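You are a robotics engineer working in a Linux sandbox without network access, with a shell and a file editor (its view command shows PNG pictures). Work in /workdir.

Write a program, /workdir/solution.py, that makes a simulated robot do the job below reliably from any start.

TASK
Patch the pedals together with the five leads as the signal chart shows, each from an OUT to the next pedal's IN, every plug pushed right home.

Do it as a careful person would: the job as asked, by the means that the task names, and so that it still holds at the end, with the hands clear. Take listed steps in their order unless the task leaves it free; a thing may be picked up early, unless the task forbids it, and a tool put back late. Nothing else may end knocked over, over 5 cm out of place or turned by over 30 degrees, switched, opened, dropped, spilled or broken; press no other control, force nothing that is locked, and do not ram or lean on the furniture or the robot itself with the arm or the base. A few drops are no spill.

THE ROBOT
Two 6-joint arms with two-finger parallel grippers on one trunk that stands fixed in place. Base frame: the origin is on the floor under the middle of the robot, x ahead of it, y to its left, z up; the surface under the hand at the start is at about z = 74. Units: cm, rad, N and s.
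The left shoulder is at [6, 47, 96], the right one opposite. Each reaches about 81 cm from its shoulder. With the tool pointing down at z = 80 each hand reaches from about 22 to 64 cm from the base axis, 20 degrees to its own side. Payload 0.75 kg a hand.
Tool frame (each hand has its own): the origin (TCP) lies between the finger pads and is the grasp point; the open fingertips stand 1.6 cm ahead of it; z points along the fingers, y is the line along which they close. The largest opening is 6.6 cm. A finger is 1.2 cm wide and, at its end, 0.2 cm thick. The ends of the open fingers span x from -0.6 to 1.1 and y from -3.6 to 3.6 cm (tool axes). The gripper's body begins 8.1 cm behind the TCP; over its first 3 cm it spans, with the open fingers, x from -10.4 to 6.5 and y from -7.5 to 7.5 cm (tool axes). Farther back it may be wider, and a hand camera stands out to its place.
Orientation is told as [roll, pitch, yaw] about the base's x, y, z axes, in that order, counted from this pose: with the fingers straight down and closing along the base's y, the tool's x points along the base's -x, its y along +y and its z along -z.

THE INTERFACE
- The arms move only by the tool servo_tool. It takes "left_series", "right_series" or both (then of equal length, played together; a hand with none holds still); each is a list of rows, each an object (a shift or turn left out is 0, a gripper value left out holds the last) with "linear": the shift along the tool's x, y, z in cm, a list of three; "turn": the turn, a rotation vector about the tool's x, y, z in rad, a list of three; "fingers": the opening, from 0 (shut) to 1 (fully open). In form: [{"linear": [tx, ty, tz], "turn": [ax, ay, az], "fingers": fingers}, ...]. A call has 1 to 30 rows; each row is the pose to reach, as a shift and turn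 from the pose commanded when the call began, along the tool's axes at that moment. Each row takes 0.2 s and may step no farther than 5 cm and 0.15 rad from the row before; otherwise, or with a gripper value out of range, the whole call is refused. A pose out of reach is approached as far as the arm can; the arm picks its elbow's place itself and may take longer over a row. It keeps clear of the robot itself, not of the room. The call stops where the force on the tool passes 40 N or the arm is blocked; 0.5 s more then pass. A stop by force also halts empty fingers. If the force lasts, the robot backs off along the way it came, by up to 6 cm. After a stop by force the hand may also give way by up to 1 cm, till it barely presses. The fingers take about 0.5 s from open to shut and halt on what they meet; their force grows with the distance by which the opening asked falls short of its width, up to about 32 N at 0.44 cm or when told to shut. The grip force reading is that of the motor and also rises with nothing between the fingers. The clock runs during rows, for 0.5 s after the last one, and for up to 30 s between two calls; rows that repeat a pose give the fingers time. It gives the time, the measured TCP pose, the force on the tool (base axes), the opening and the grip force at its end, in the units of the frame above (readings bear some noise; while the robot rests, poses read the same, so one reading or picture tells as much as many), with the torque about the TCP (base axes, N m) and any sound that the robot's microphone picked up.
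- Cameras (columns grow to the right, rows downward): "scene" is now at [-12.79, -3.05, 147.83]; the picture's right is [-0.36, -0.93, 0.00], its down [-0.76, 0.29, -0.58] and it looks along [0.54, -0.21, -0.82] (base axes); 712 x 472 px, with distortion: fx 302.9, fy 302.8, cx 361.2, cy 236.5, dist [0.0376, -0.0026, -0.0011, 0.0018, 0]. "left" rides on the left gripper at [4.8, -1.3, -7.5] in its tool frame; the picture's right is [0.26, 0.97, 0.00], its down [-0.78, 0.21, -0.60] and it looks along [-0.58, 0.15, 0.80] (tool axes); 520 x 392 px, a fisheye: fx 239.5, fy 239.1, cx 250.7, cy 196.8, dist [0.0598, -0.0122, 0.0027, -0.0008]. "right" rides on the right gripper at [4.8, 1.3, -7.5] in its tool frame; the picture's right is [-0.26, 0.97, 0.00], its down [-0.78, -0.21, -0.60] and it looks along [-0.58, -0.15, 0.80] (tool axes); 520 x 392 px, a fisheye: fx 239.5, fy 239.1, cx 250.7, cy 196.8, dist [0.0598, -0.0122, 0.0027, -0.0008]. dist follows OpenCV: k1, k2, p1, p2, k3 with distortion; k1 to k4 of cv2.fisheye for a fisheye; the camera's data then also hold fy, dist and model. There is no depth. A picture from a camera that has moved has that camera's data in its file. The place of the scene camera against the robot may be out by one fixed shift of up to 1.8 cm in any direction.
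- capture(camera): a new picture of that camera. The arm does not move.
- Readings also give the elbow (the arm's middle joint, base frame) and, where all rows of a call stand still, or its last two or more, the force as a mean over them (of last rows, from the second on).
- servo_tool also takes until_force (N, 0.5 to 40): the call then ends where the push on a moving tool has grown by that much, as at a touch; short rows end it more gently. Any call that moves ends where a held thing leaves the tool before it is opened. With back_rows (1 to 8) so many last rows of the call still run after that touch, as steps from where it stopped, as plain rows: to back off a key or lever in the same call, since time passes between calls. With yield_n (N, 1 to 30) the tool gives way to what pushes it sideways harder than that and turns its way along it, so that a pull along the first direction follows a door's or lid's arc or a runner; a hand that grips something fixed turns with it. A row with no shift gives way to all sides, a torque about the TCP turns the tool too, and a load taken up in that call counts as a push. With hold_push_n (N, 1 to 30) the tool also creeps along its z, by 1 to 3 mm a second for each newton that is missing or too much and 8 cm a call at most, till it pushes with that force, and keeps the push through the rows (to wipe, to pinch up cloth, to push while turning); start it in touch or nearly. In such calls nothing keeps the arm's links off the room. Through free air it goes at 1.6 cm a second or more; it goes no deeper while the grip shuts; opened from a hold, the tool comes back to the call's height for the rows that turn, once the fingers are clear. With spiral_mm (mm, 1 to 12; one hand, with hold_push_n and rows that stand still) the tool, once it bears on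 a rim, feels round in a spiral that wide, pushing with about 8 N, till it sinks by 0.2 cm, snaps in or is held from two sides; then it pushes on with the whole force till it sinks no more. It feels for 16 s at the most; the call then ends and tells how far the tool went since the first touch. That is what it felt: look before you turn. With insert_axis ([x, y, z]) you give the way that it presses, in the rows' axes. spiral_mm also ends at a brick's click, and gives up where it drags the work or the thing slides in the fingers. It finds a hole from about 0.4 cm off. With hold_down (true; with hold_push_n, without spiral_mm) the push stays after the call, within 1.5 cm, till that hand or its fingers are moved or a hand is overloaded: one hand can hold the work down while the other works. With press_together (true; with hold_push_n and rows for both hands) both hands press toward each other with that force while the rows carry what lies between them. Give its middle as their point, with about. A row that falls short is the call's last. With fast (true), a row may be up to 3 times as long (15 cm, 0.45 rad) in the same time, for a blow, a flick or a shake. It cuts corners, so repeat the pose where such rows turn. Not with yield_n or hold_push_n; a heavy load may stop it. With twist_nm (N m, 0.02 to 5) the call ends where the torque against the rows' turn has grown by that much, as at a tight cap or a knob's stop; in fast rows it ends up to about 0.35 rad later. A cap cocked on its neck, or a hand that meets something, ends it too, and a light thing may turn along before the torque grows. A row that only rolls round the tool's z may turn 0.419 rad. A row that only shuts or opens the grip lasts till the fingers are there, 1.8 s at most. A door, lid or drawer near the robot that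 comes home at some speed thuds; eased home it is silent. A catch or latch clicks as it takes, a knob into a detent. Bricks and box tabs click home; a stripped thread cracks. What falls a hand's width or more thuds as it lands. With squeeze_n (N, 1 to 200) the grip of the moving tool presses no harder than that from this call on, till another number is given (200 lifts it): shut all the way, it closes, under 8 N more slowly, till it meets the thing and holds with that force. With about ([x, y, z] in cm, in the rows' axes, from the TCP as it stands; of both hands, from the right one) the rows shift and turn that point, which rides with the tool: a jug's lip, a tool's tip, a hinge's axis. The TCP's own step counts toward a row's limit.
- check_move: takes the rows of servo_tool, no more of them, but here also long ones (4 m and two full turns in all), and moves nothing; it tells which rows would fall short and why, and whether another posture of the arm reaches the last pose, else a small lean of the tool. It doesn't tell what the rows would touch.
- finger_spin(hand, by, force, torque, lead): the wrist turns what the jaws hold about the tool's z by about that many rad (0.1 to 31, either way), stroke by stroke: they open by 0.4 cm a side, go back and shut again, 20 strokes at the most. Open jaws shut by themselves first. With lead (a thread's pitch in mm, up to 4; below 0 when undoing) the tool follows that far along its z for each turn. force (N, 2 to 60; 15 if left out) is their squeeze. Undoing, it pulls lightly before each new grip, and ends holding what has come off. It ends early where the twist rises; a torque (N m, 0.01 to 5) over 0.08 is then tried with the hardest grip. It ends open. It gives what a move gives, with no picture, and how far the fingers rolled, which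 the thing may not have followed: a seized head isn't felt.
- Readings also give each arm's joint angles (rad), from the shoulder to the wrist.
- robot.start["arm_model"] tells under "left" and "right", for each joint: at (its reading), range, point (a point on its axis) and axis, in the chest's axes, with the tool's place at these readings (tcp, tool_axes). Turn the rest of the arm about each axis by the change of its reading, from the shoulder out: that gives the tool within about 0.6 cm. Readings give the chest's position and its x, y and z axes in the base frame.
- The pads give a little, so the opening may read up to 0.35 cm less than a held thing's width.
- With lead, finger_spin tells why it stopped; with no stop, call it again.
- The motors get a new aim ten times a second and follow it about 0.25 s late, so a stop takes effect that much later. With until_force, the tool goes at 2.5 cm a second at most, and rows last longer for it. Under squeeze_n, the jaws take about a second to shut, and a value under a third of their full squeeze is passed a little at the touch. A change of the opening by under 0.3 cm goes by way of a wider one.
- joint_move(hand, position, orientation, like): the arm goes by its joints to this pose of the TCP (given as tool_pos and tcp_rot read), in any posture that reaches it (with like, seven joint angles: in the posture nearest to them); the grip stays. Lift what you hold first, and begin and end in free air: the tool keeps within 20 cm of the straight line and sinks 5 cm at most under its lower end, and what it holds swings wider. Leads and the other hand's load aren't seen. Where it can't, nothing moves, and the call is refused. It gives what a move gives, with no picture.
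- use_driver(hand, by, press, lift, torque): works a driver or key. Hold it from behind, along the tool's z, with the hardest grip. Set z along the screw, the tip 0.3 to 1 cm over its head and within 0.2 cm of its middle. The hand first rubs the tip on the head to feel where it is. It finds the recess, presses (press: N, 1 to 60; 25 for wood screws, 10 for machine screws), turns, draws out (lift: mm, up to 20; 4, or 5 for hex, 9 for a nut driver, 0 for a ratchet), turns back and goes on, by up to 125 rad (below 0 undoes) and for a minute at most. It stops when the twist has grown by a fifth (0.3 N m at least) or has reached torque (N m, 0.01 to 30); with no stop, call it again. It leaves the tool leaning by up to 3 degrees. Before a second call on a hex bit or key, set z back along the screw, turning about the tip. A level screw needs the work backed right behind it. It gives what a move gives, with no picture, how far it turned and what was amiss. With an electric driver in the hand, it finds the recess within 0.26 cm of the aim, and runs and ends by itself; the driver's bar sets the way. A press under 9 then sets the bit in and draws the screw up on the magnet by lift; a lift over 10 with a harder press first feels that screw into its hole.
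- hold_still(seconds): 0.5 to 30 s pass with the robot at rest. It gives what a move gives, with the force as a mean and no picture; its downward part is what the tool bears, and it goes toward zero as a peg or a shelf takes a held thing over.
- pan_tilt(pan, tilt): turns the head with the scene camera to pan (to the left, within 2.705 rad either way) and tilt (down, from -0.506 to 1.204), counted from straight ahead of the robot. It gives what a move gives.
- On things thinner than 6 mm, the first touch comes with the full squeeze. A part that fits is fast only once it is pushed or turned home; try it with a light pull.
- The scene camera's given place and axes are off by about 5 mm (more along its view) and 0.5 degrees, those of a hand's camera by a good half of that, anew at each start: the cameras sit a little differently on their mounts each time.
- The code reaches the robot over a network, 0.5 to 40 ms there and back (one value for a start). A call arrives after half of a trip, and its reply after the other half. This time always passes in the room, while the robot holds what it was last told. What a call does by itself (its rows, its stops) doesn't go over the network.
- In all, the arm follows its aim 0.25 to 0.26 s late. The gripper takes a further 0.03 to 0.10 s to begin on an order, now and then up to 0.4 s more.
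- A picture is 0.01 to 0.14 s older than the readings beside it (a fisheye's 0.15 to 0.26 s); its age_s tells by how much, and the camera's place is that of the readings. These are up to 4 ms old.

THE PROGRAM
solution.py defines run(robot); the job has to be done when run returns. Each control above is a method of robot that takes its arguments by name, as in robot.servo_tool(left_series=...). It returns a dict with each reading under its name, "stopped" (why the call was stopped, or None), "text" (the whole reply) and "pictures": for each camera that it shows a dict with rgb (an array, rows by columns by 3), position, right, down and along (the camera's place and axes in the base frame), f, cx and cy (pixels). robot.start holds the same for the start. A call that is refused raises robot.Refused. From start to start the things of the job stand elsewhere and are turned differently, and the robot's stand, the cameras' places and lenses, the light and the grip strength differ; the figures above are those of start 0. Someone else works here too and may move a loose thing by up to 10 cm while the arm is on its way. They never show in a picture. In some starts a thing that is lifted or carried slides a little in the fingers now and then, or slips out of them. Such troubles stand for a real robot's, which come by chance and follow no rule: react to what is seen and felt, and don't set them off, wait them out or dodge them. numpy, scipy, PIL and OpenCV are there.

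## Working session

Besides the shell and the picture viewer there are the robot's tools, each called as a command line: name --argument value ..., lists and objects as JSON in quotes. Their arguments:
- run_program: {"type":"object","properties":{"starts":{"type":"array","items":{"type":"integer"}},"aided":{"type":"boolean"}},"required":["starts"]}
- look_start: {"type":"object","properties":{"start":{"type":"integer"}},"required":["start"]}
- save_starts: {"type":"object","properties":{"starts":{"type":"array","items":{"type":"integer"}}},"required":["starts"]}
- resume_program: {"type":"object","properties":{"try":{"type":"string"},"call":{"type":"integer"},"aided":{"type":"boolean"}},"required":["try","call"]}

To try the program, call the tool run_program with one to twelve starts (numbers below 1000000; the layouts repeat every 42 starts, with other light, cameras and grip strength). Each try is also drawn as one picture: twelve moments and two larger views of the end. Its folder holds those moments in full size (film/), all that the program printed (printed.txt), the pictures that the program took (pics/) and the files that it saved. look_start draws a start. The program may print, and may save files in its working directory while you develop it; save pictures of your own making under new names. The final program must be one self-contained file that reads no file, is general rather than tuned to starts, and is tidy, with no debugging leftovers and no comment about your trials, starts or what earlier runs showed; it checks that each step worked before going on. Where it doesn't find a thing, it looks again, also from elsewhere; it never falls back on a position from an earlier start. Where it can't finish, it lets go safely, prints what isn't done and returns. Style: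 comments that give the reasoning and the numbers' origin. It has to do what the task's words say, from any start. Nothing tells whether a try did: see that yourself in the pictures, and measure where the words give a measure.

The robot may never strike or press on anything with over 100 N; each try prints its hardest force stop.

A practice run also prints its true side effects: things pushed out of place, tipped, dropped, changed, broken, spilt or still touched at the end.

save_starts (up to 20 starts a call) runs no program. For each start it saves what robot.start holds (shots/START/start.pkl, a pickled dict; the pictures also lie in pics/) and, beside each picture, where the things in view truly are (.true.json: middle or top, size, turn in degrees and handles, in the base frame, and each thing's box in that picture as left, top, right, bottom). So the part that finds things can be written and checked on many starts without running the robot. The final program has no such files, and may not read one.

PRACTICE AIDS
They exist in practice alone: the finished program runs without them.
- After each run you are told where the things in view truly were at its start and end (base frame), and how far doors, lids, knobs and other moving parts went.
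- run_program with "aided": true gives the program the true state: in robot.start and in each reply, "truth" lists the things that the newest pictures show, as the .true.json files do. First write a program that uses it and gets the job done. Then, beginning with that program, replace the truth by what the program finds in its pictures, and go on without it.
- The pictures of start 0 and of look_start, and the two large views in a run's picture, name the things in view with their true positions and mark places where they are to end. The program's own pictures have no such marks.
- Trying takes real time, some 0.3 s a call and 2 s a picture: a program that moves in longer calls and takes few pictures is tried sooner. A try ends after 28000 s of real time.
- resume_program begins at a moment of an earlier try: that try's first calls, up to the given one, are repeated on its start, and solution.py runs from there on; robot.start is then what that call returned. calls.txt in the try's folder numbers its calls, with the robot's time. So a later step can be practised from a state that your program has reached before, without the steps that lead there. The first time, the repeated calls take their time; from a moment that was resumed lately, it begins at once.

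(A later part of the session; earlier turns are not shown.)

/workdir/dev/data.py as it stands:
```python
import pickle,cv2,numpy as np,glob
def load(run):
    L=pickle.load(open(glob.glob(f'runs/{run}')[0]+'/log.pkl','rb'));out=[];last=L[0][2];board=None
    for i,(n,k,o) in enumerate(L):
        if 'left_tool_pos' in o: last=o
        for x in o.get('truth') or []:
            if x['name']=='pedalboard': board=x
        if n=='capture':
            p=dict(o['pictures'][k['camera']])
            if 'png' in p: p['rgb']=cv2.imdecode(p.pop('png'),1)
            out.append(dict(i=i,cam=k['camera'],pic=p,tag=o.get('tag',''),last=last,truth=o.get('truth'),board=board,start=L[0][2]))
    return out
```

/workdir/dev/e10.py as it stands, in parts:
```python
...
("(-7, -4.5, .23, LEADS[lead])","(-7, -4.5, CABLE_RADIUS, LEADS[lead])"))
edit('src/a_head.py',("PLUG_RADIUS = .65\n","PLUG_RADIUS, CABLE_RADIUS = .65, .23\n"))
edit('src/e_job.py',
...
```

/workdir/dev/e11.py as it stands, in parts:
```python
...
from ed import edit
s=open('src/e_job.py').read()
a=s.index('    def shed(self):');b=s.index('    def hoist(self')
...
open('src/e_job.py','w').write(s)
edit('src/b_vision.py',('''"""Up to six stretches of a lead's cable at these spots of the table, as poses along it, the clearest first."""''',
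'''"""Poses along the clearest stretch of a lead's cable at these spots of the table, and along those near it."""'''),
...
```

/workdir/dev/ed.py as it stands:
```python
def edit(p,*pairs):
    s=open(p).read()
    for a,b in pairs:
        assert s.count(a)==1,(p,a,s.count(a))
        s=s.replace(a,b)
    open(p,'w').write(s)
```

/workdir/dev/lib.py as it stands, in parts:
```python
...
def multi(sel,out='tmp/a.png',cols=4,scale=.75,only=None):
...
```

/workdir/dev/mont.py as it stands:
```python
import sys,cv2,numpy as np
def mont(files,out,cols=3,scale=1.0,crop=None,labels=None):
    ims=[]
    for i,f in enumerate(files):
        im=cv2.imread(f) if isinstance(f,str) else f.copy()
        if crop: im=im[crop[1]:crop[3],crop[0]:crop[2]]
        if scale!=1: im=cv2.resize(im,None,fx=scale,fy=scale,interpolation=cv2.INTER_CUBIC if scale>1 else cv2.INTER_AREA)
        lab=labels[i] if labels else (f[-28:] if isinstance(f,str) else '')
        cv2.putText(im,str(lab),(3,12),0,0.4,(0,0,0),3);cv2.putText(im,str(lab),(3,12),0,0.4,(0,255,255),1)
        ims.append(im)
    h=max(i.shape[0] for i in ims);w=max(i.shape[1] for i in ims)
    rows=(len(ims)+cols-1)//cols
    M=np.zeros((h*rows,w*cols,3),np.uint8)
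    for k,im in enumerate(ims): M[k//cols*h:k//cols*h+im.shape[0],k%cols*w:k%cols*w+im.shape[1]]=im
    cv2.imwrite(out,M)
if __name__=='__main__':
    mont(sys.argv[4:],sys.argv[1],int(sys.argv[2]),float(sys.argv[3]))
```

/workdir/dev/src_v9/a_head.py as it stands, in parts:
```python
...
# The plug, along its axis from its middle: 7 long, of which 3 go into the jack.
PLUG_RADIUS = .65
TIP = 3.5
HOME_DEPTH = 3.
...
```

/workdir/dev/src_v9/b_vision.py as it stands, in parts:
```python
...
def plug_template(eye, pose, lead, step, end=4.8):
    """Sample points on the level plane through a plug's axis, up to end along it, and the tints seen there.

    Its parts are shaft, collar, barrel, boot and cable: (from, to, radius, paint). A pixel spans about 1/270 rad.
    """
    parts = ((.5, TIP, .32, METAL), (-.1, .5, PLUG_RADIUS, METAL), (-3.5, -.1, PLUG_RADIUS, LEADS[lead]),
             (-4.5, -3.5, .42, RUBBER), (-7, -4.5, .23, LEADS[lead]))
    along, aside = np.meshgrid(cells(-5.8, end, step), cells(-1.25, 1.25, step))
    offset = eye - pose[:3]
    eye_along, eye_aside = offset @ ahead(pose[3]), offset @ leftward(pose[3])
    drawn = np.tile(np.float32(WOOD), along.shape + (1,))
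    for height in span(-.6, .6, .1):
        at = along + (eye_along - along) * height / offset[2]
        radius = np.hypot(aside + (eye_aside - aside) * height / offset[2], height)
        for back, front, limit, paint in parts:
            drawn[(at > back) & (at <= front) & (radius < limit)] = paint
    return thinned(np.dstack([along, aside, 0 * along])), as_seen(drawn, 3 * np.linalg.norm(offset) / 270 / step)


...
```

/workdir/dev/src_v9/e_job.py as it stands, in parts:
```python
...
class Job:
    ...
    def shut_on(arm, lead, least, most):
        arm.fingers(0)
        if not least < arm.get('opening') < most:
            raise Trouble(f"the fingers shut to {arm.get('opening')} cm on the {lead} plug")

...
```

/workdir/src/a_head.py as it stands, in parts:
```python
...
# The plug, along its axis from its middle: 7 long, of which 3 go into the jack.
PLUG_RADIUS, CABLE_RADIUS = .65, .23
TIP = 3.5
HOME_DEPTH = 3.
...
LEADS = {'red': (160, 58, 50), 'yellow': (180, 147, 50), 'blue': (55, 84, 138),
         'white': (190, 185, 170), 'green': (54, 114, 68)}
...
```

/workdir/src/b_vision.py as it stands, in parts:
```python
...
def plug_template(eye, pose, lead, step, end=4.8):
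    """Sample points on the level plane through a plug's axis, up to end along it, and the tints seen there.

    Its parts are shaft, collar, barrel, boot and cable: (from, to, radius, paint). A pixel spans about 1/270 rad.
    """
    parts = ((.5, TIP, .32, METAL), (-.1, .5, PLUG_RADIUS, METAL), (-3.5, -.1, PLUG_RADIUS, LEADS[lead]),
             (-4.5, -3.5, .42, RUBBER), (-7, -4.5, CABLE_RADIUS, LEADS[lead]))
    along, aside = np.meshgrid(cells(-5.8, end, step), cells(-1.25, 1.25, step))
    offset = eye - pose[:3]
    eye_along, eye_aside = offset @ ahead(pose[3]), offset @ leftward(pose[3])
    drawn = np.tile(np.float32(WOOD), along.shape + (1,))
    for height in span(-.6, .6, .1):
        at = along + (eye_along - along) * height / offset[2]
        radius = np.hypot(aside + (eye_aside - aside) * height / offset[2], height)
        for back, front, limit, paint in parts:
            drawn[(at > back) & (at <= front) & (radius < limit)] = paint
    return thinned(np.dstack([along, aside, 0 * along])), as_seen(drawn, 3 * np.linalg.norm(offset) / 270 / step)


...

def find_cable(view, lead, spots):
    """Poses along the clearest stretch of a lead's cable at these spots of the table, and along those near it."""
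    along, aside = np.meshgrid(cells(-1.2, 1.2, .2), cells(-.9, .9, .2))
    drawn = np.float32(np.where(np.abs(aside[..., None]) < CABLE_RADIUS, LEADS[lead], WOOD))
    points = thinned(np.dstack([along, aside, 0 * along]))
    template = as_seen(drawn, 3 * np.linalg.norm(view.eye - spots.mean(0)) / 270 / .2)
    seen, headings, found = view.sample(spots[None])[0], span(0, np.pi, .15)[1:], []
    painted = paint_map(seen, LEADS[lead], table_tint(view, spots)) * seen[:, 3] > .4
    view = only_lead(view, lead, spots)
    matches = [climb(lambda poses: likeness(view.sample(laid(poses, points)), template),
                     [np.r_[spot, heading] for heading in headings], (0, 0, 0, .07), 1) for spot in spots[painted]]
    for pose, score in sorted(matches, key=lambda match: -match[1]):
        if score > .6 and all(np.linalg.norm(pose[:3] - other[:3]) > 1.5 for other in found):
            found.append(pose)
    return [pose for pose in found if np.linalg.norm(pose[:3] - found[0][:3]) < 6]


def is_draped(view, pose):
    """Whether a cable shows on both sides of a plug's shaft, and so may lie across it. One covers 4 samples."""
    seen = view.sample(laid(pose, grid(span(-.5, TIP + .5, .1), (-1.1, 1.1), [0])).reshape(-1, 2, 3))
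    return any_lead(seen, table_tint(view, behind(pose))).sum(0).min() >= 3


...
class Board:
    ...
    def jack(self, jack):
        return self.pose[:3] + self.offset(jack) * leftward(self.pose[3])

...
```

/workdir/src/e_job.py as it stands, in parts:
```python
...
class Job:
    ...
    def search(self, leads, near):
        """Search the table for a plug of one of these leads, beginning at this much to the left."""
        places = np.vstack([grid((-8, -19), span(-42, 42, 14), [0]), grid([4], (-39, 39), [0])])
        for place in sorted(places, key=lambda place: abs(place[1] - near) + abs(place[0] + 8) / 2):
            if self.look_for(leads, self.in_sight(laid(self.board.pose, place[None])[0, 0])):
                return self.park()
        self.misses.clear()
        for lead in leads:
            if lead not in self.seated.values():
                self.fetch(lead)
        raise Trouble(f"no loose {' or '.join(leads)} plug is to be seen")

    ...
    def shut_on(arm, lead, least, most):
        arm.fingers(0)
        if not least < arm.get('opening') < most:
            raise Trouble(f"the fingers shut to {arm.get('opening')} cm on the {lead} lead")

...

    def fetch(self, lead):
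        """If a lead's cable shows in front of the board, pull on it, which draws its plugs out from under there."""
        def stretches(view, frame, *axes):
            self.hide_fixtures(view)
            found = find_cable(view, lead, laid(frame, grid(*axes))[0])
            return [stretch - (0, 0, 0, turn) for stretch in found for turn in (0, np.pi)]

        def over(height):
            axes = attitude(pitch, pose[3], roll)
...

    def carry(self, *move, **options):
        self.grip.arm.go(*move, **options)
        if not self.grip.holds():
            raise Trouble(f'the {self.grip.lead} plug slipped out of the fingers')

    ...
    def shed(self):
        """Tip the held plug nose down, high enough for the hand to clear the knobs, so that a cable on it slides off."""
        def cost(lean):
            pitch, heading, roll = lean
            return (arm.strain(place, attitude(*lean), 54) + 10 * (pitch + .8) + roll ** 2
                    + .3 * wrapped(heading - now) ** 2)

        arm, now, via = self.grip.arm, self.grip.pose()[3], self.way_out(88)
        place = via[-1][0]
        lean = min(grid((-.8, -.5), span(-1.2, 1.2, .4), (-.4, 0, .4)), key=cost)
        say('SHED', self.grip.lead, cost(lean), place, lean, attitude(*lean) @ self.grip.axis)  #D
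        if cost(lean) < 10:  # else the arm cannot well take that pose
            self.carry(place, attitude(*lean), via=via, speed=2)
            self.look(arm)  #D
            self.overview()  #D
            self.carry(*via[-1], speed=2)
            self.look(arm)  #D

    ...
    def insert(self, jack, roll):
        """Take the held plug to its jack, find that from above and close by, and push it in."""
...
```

```bash
cd /workdir; d=$(ls -dt runs/* | head -1); echo $d; grep -vE ' push |(left|right) to \[|  seen (red|green|yellow)|rings' $d/say.txt | cut -c1-260 | head -90
```

```text
runs/048_start482
3 board 0.95 [0. 0. 0. 0.] None
3   seen blue [36.81  6.46 74.65 -0.96] 0.84
3 choose [(3.8, 'left', array([ 18.,   0., -30.]))]
5   hover [36.51  6.54 74.65 -0.99] 0.82
9   low [36.58  6.39 74.65 -0.99] 0.82 grip -1.5 2.5
18   touch -0.02 usual 0.40
20   held 1.21 [ 0.08 -0.01  0.    0.  ] 0.78 None
22   in hand -0.03 nod 0.01 score 0.70 
24   in hand -0.03 nod 0.01 score 0.71 
27   aim 0 0 [-0.51 -0.06 -0.02] TRUE 
38      | stopped in row 4 (left hand): the force on the tool passed its limit at 40 N (the readings are from after the stop); the commanded pose is now the measured one
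39      | stopped in row 4 (left hand): the force on the tool passed its limit at 40 N (the readings are from after the stop); the commanded pose is now the measured one
42      | stopped in row 3 (left hand): the force on the tool passed its limit at 40 N (the readings are from after the stop); the commanded pose is now the measured one
43      | heard: snap
44      | stopped in row 2 (left hand): the force on the tool passed its limit at 40 N (the readings are from after the stop); the commanded pose is now the measured one
46 choose [(2.2, 'right', array([25., 20.]))]
49   seat 6 [0.13 0.   0.01 0.  ] 0.74 TRUE 
49 RESULT blue 6
51 board 0.95 [-0.01  0.    0.   -0.  ] None
52 board 0.95 [-0.01  0.    0.   -0.  ] None
52 choose [(0.0, 'left', array([18.,  0.]))]
52 choose [(0.5, 'left', array([11.,  0.]))]
52 choose [(0.0, 'left', array([18.,  0.]))]
52 choose [(0.3, 'left', array([18.,  0.]))]
52 choose [(0.0, 'left', array([18.,  0.]))]
52 choose [(0.0, 'left', array([18.,  0.]))]
52 FETCH white [(np.float64(0.0), 'left', (np.float64(0.3141592653589793), 0, array([45.8 , 36.06, 74.65,  0.45]))), (np.float64(0.5), 'left', (np.float64(0.19198621771937624), 0, array([45.8 , 36.06, 74.65, -2.69]))), (np.float64(0.0), 'left', (np.float64(0.3
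54   close [array([45.8 , 36.06, 74.65,  0.45])]
62   touch 0.06 usual -0.02
65   drag 2.0 -0.045761204540213096 0.46 None
66   drag 4.0 -0.014098718312971083 0.46 None
67   drag 6.0 -0.03263021362357261 0.46 None
68   drag 8.0 0.03797104349966497 0.46 None
69   drag 10.0 0.02770785650909227 0.46 None
70   drag 12.0 0.12598410060964524 0.46 None
71   drag 14.0 0.06942569744426237 0.46 None
72 TROUBLE searched
74 board 0.95 [ 0.02  0.    0.   -0.  ] None
75 board 0.95 [ 0.02  0.    0.   -0.  ] None
75 choose [(0.9, 'right', array([18.,  0.]))]
75 choose [(24.9, 'left', array([ 4., 17.]))]
75 choose [(15.7, 'right', array([-17.,  -9.]))]
75 choose [(1.7, 'right', array([18.,  9.]))]
75 choose [(10.3, 'right', array([25., -9.]))]
75 choose [(43.0, 'left', array([-17.,  17.]))]
75 choose [(3.7, 'right', array([25., -9.]))]
75 choose [(34.6, 'left', array([ 4., 17.]))]
75 choose [(1.8, 'right', array([11., -9.]))]
75 choose [(7.7, 'right', array([-10.,   9.]))]
75 FETCH white [(np.float64(0.9), 'right', (np.float64(0.3141592653589793), 0, array([48.18, -0.83, 74.65,  1.12]))), (np.float64(24.9), 'left', (np.float64(0.06981317007977318), 0.3, array([48.18, -0.83, 74.65, -2.02]))), (np.float64(15.7), 'right', (np.float
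77   close [array([46.74,  0.32, 74.65,  1.42])]
77 TROUBLE the white lead lies under the board, and the fingers cannot get at it
79 board 0.95 [-0.01  0.    0.   -0.  ] None
80 board 0.95 [-0.01  0.    0.   -0.  ] None
80 choose [(1.1, 'right', array([18.,  0.]))]
80 choose [(24.8, 'left', array([ 4., 17.]))]
80 choose [(15.0, 'right', array([-17.,  -9.]))]
80 choose [(1.9, 'right', array([18.,  9.]))]
80 choose [(10.3, 'right', array([25., -9.]))]
80 choose [(42.9, 'left', array([-17.,  17.]))]
80 choose [(3.5, 'right', array([25., -9.]))]
80 choose [(33.9, 'left', array([ 4., 17.]))]
80 FETCH white [(np.float64(1.1), 'right', (np.float64(0.3141592653589793), 0, array([48.14, -1.08, 74.65,  1.13]))), (np.float64(24.8), 'left', (np.float64(0.06981317007977318), 0.3, array([48.14, -1.08, 74.65, -2.01]))), (np.float64(15.0), 'right', (np.float
82   close [array([46.59,  0.1 , 74.65,  1.43])]
82 TROUBLE the white lead lies under the board, and the fingers cannot get at it
84 board 0.95 [0.02 0.   0.   0.  ] None
85 board 0.95 [-0.01  0.    0.   -0.  ] None
85 choose [(1.1, 'right', array([18.,  0.]))]
85 choose [(24.8, 'left', array([ 4., 17.]))]
85 choose [(15.0, 'right', array([-17.,  -9.]))]
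85 choose [(1.9, 'right', array([18.,  9.]))]
85 choose [(10.3, 'right', array([25., -9.]))]
85 choose [(42.9, 'left', array([-17.,  17.]))]
85 choose [(3.5, 'right', array([25., -9.]))]
85 choose [(33.9, 'left', array([ 4., 17.]))]
85 FETCH white [(np.float64(1.1), 'right', (np.float64(0.3141592653589793), 0, array([48.14, -1.08, 74.65,  1.13]))), (np.float64(24.8), 'left', (np.float64(0.06981317007977318), 0.3, array([48.14, -1.08, 74.65, -2.01]))), (np.float64(15.0), 'right', (np.float
87   close [array([46.68,  0.05, 74.65,  1.43])]
87 TROUBLE the white lead lies under the board, and the fingers cannot get at it
89 board 0.95 [-0.01  0.    0.   -0.  ] None
89   seen white [48.76  0.07 74.65  1.09] 0.5
91   seen white [47.93  0.15 74.65  1.18] 0.52
94   seen white [47.09  1.32 74.65  1.39] 0.49
94 PARTNER white [48.76  0.07 74.65  1.09] [47.09  1.32 74.65  1.39] None
95 plan white 0 10  snag [0]
95 choose [(1.8, 'right', array([25., -9.,  0.]))]
97   hover [47.41  1.19 74.65  1.33] 0.51
102 TROUBLE the white plug moved as the fingers came near
104 board 0.94 [ 0.02  0.    0.   -0.  ] None
104   seen white [47.18  0.42 74.65  1.13] 0.63
106   seen white [46.54  0.75 74.65  1.12] 0.51
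```

```bash
cd /workdir && d=runs/048_start482; grep -vE ' push |(left|right) to \[|  seen (red|green|yellow)|rings|choose' $d/say.txt | cut -c1-200 | awk '$1>=104' | head -90; python - <<'E'
exec(open('/workdir/dev/lib.py').read())
L=pickle.load(open('runs/048_start482/log.pkl','rb'))
idx=[i for i,(n,k,o) in enumerate(L) if n=='capture' and i>=75]
print(idx)
multi([('048_start482',[75,77,97]+[i for i in idx if i>104 and L[i][2]['notes'][0]['tag'].startswith(('scene','fetch'))][:13])],'tmp/b.png',4,.75)
E
```

```text
104 board 0.94 [ 0.02  0.    0.   -0.  ] None
104   seen white [47.18  0.42 74.65  1.13] 0.63
106   seen white [46.54  0.75 74.65  1.12] 0.51
109   seen white [44.98  1.42 74.65 -1.7 ] 0.48
109 PARTNER white [47.18  0.42 74.65  1.13] [44.98  1.42 74.65 -1.7 ] None
110 plan white 0 10  snag [0]
112   hover [45.58  1.34 74.65  1.43] 0.46
117 TROUBLE the white plug moved as the fingers came near
119 board 0.94 [-0.01  0.    0.   -0.  ] None
119   seen white [45.34  0.58 74.65  1.11] 0.59
119   seen white [47.07 -2.53 74.65  0.  ] 0.49
119 plan white 1 10  snag [0]
121   hover [45.49 -2.26 74.65 -0.11] 0.41
122 TROUBLE the white plug is not where it seemed to be
124 board 0.94 [-0.01  0.    0.   -0.  ] None
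124   seen white [45.34  0.58 74.65  1.11] 0.58
126   seen white [44.62  0.95 74.65  1.15] 0.5
129   seen white [43.12  1.56 74.65  1.54] 0.47
129 PARTNER white [45.34  0.58 74.65  1.11] [43.12  1.56 74.65  1.54] None
130 plan white 0 10  snag [0]
132   hover [43.69  1.56 74.65  1.45] 0.47
137 TROUBLE the white plug moved as the fingers came near
139 board 0.95 [-0.01  0.    0.    0.  ] None
139   seen white [43.44  0.92 74.65  1.12] 0.55
139   seen white [46.99  1.63 74.65 -0.61] 0.53
139 plan white 0 10  snag [0]
141   hover [42.02  1.74 74.65  1.44] 0.47
146 TROUBLE the white plug moved as the fingers came near
148 board 0.95 [ 0.02  0.    0.   -0.  ] None
148   seen white [43.74 -2.27 74.65  0.07] 0.55
148   seen white [41.48  0.91 74.65  1.23] 0.51
148 plan white 0 10  snag [0]
150   hover [43.49 -1.97 74.65 -0.  ] 0.41
151 TROUBLE the white plug is not where it seemed to be
153 board 0.95 [-0.01  0.    0.    0.  ] None
153   seen white [41.49  0.88 74.65  1.25] 0.63
153   seen white [47.73  0.24 74.65 -0.61] 0.49
153 plan white 1 10  snag [0]
155   hover [45.06  1.69 74.65 -0.62] 0.48
159   LOW AGAIN [-0.33 -1.32  0.    0.28]
161   LOW AGAIN [ 0.88 -1.4   0.    0.08]
163   low [44.41 -0.78 74.65 -0.17] 0.4 grip -2.3 1.6
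166   touch 1.78 usual 0.40
167 TROUBLE something kept the fingers from the table
169 board 0.94 [-0.01  0.    0.   -0.  ] None
169   seen white [41.67 -3.72 74.65 -1.55] 0.49
174   seen white [42.21 -0.21 74.65 -0.25] 0.46
174 PARTNER white [41.67 -3.72 74.65 -1.55] [42.21 -0.21 74.65 -0.25] None
175 plan white 0 10  snag [0]
177   hover [39.37 -4.75 74.65 -1.46] 0.41
178 TROUBLE the white plug is not where it seemed to be
[75, 77, 79, 80, 82, 84, 85, 87, 89, 91, 94, 97, 101, 104, 106, 109, 112, 116, 119, 121, 124, 126, 129, 132, 136, 139, 141, 145, 148, 150, 153, 155, 159, 161, 163, 169, 171, 174, 177]
```

View /workdir/tmp/b.png

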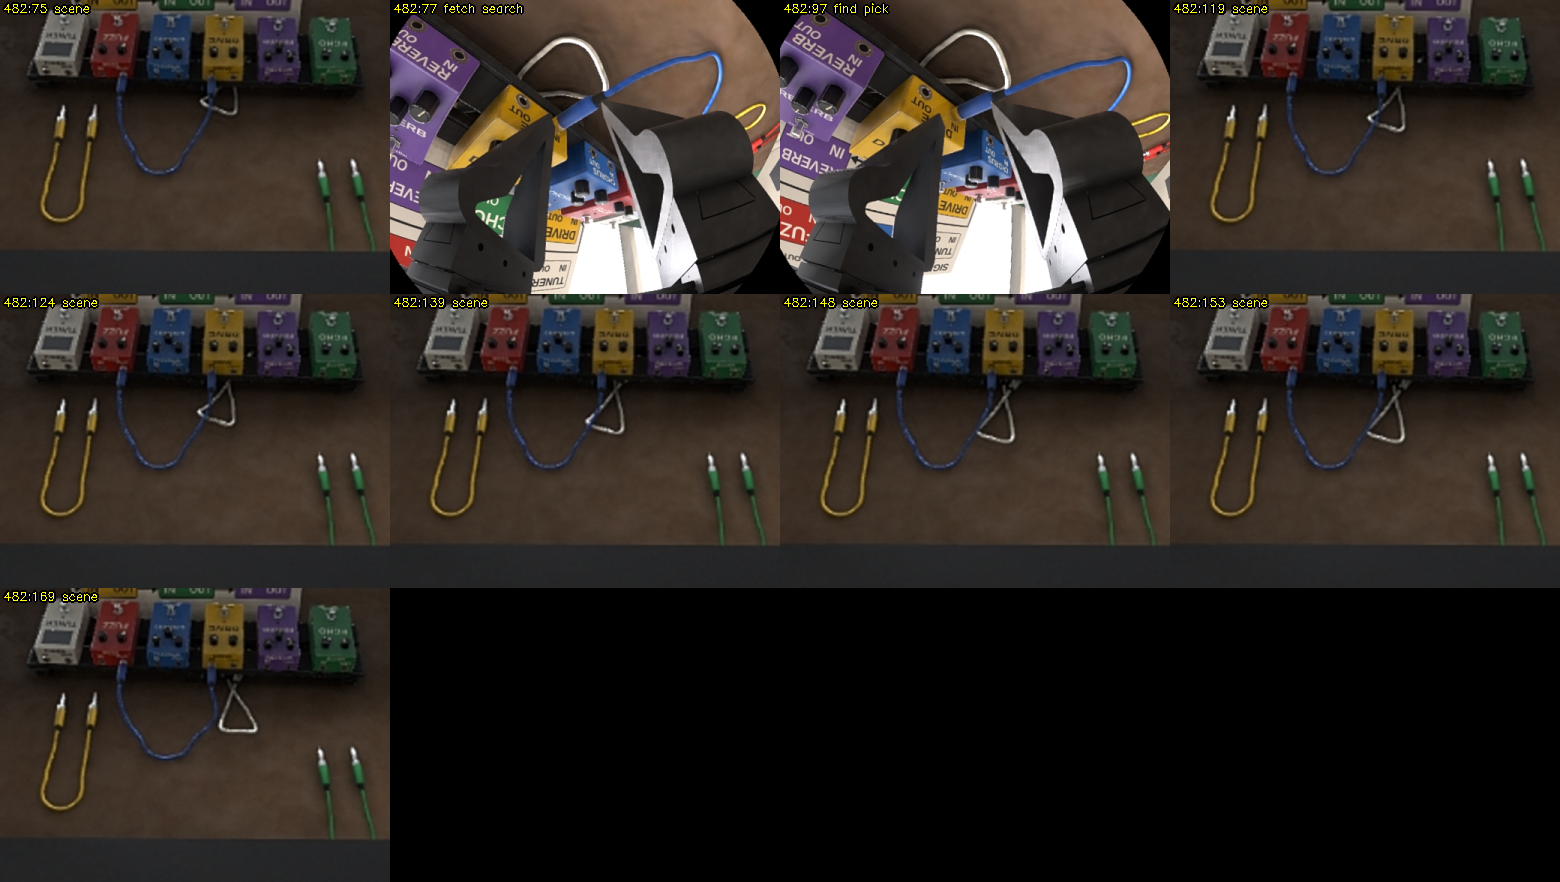

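```bash
cd /workdir && cat > dev/e12.py <<'E'
import sys;sys.path.insert(0,'dev')
from ed import edit
def cut(p,a,b):
    s=open(p).read();open(p,'w').write(s[:s.index(a)]+s[s.index(b):])
cut('src/e_job.py','    def fetch(self','    def carry(self')
cut('src/b_vision.py','def find_cable(','def is_draped(')
edit('src/b_vision.py',("(-7, -4.5, CABLE_RADIUS, LEADS[lead])","(-7, -4.5, .23, LEADS[lead])"),
("and so may lie across it. One covers 4 samples.","and so may lie across it. It is 4 samples wide."))
edit('src/a_head.py',("PLUG_RADIUS, CABLE_RADIUS = .65, .23\n","PLUG_RADIUS = .65\n"))
edit('src/e_job.py',('''        for lead in leads:
            if lead not in self.seated.values():
                self.fetch(lead)
''',''),('''cm on the {lead} lead")''','''cm on the {lead} plug")'''),
('''"""Tip the held plug nose down, high enough for the hand to clear the knobs, so that a cable on it slides off."""''',
'''"""Tip the held plug nose down, so that a cable on its shaft slides off instead of riding to the jack.

        A pitch of -0.8 tips it by about 60 degrees, and at a height of 88 the tipped hand clears the knobs.
        """'''))
E
python dev/e12.py && sh dev/final.sh && cp -r src dev/src_v10 && diff dev/solution_v9.py solution.py; grep -cE 'say\(|note\(|#D|truth' solution.py; awk 'length>120' solution.py | wc -l; python -c "import solution; print('imports')"
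```

```text
393a394,399
> def is_draped(view, pose):
>     """Whether a cable shows on both sides of a plug's shaft, and so may lie across it. It is 4 samples wide."""
>     seen = view.sample(laid(pose, grid(span(-.5, TIP + .5, .1), (-1.1, 1.1), [0])).reshape(-1, 2, 3))
>     return any_lead(seen, table_tint(view, behind(pose))).sum(0).min() >= 3
> 
> 
1115,1116c1121,1122
<         view = arm.view(self.call('capture', camera=arm.name)['pictures'][arm.name])
<         return view
---
>         picture = self.call('capture', camera=arm.name)['pictures'][arm.name]
>         return arm.view(picture)
1444a1451
>         draped = is_draped(view, pose)
1469a1477,1478
>         if draped and handle == GRIP:
>             self.shed()
1488a1498,1514
> 
>     def shed(self):
>         """Tip the held plug nose down, so that a cable on its shaft slides off instead of riding to the jack.
> 
>         A pitch of -0.8 tips it by about 60 degrees, and at a height of 88 the tipped hand clears the knobs.
>         """
>         def cost(lean):
>             pitch, heading, roll = lean
>             return (arm.strain(place, attitude(*lean), 54) + 10 * (pitch + .8) + roll ** 2
>                     + .3 * wrapped(heading - now) ** 2)
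> 
>         arm, now, via = self.grip.arm, self.grip.pose()[3], self.way_out(88)
>         place = via[-1][0]
>         lean = min(grid((-.8, -.5), span(-1.2, 1.2, .4), (-.4, 0, .4)), key=cost)
>         if cost(lean) < 10:  # else the arm cannot well take that pose
>             self.carry(place, attitude(*lean), via=via, speed=2)
>             self.carry(*via[-1], speed=2)
0
0
imports
```

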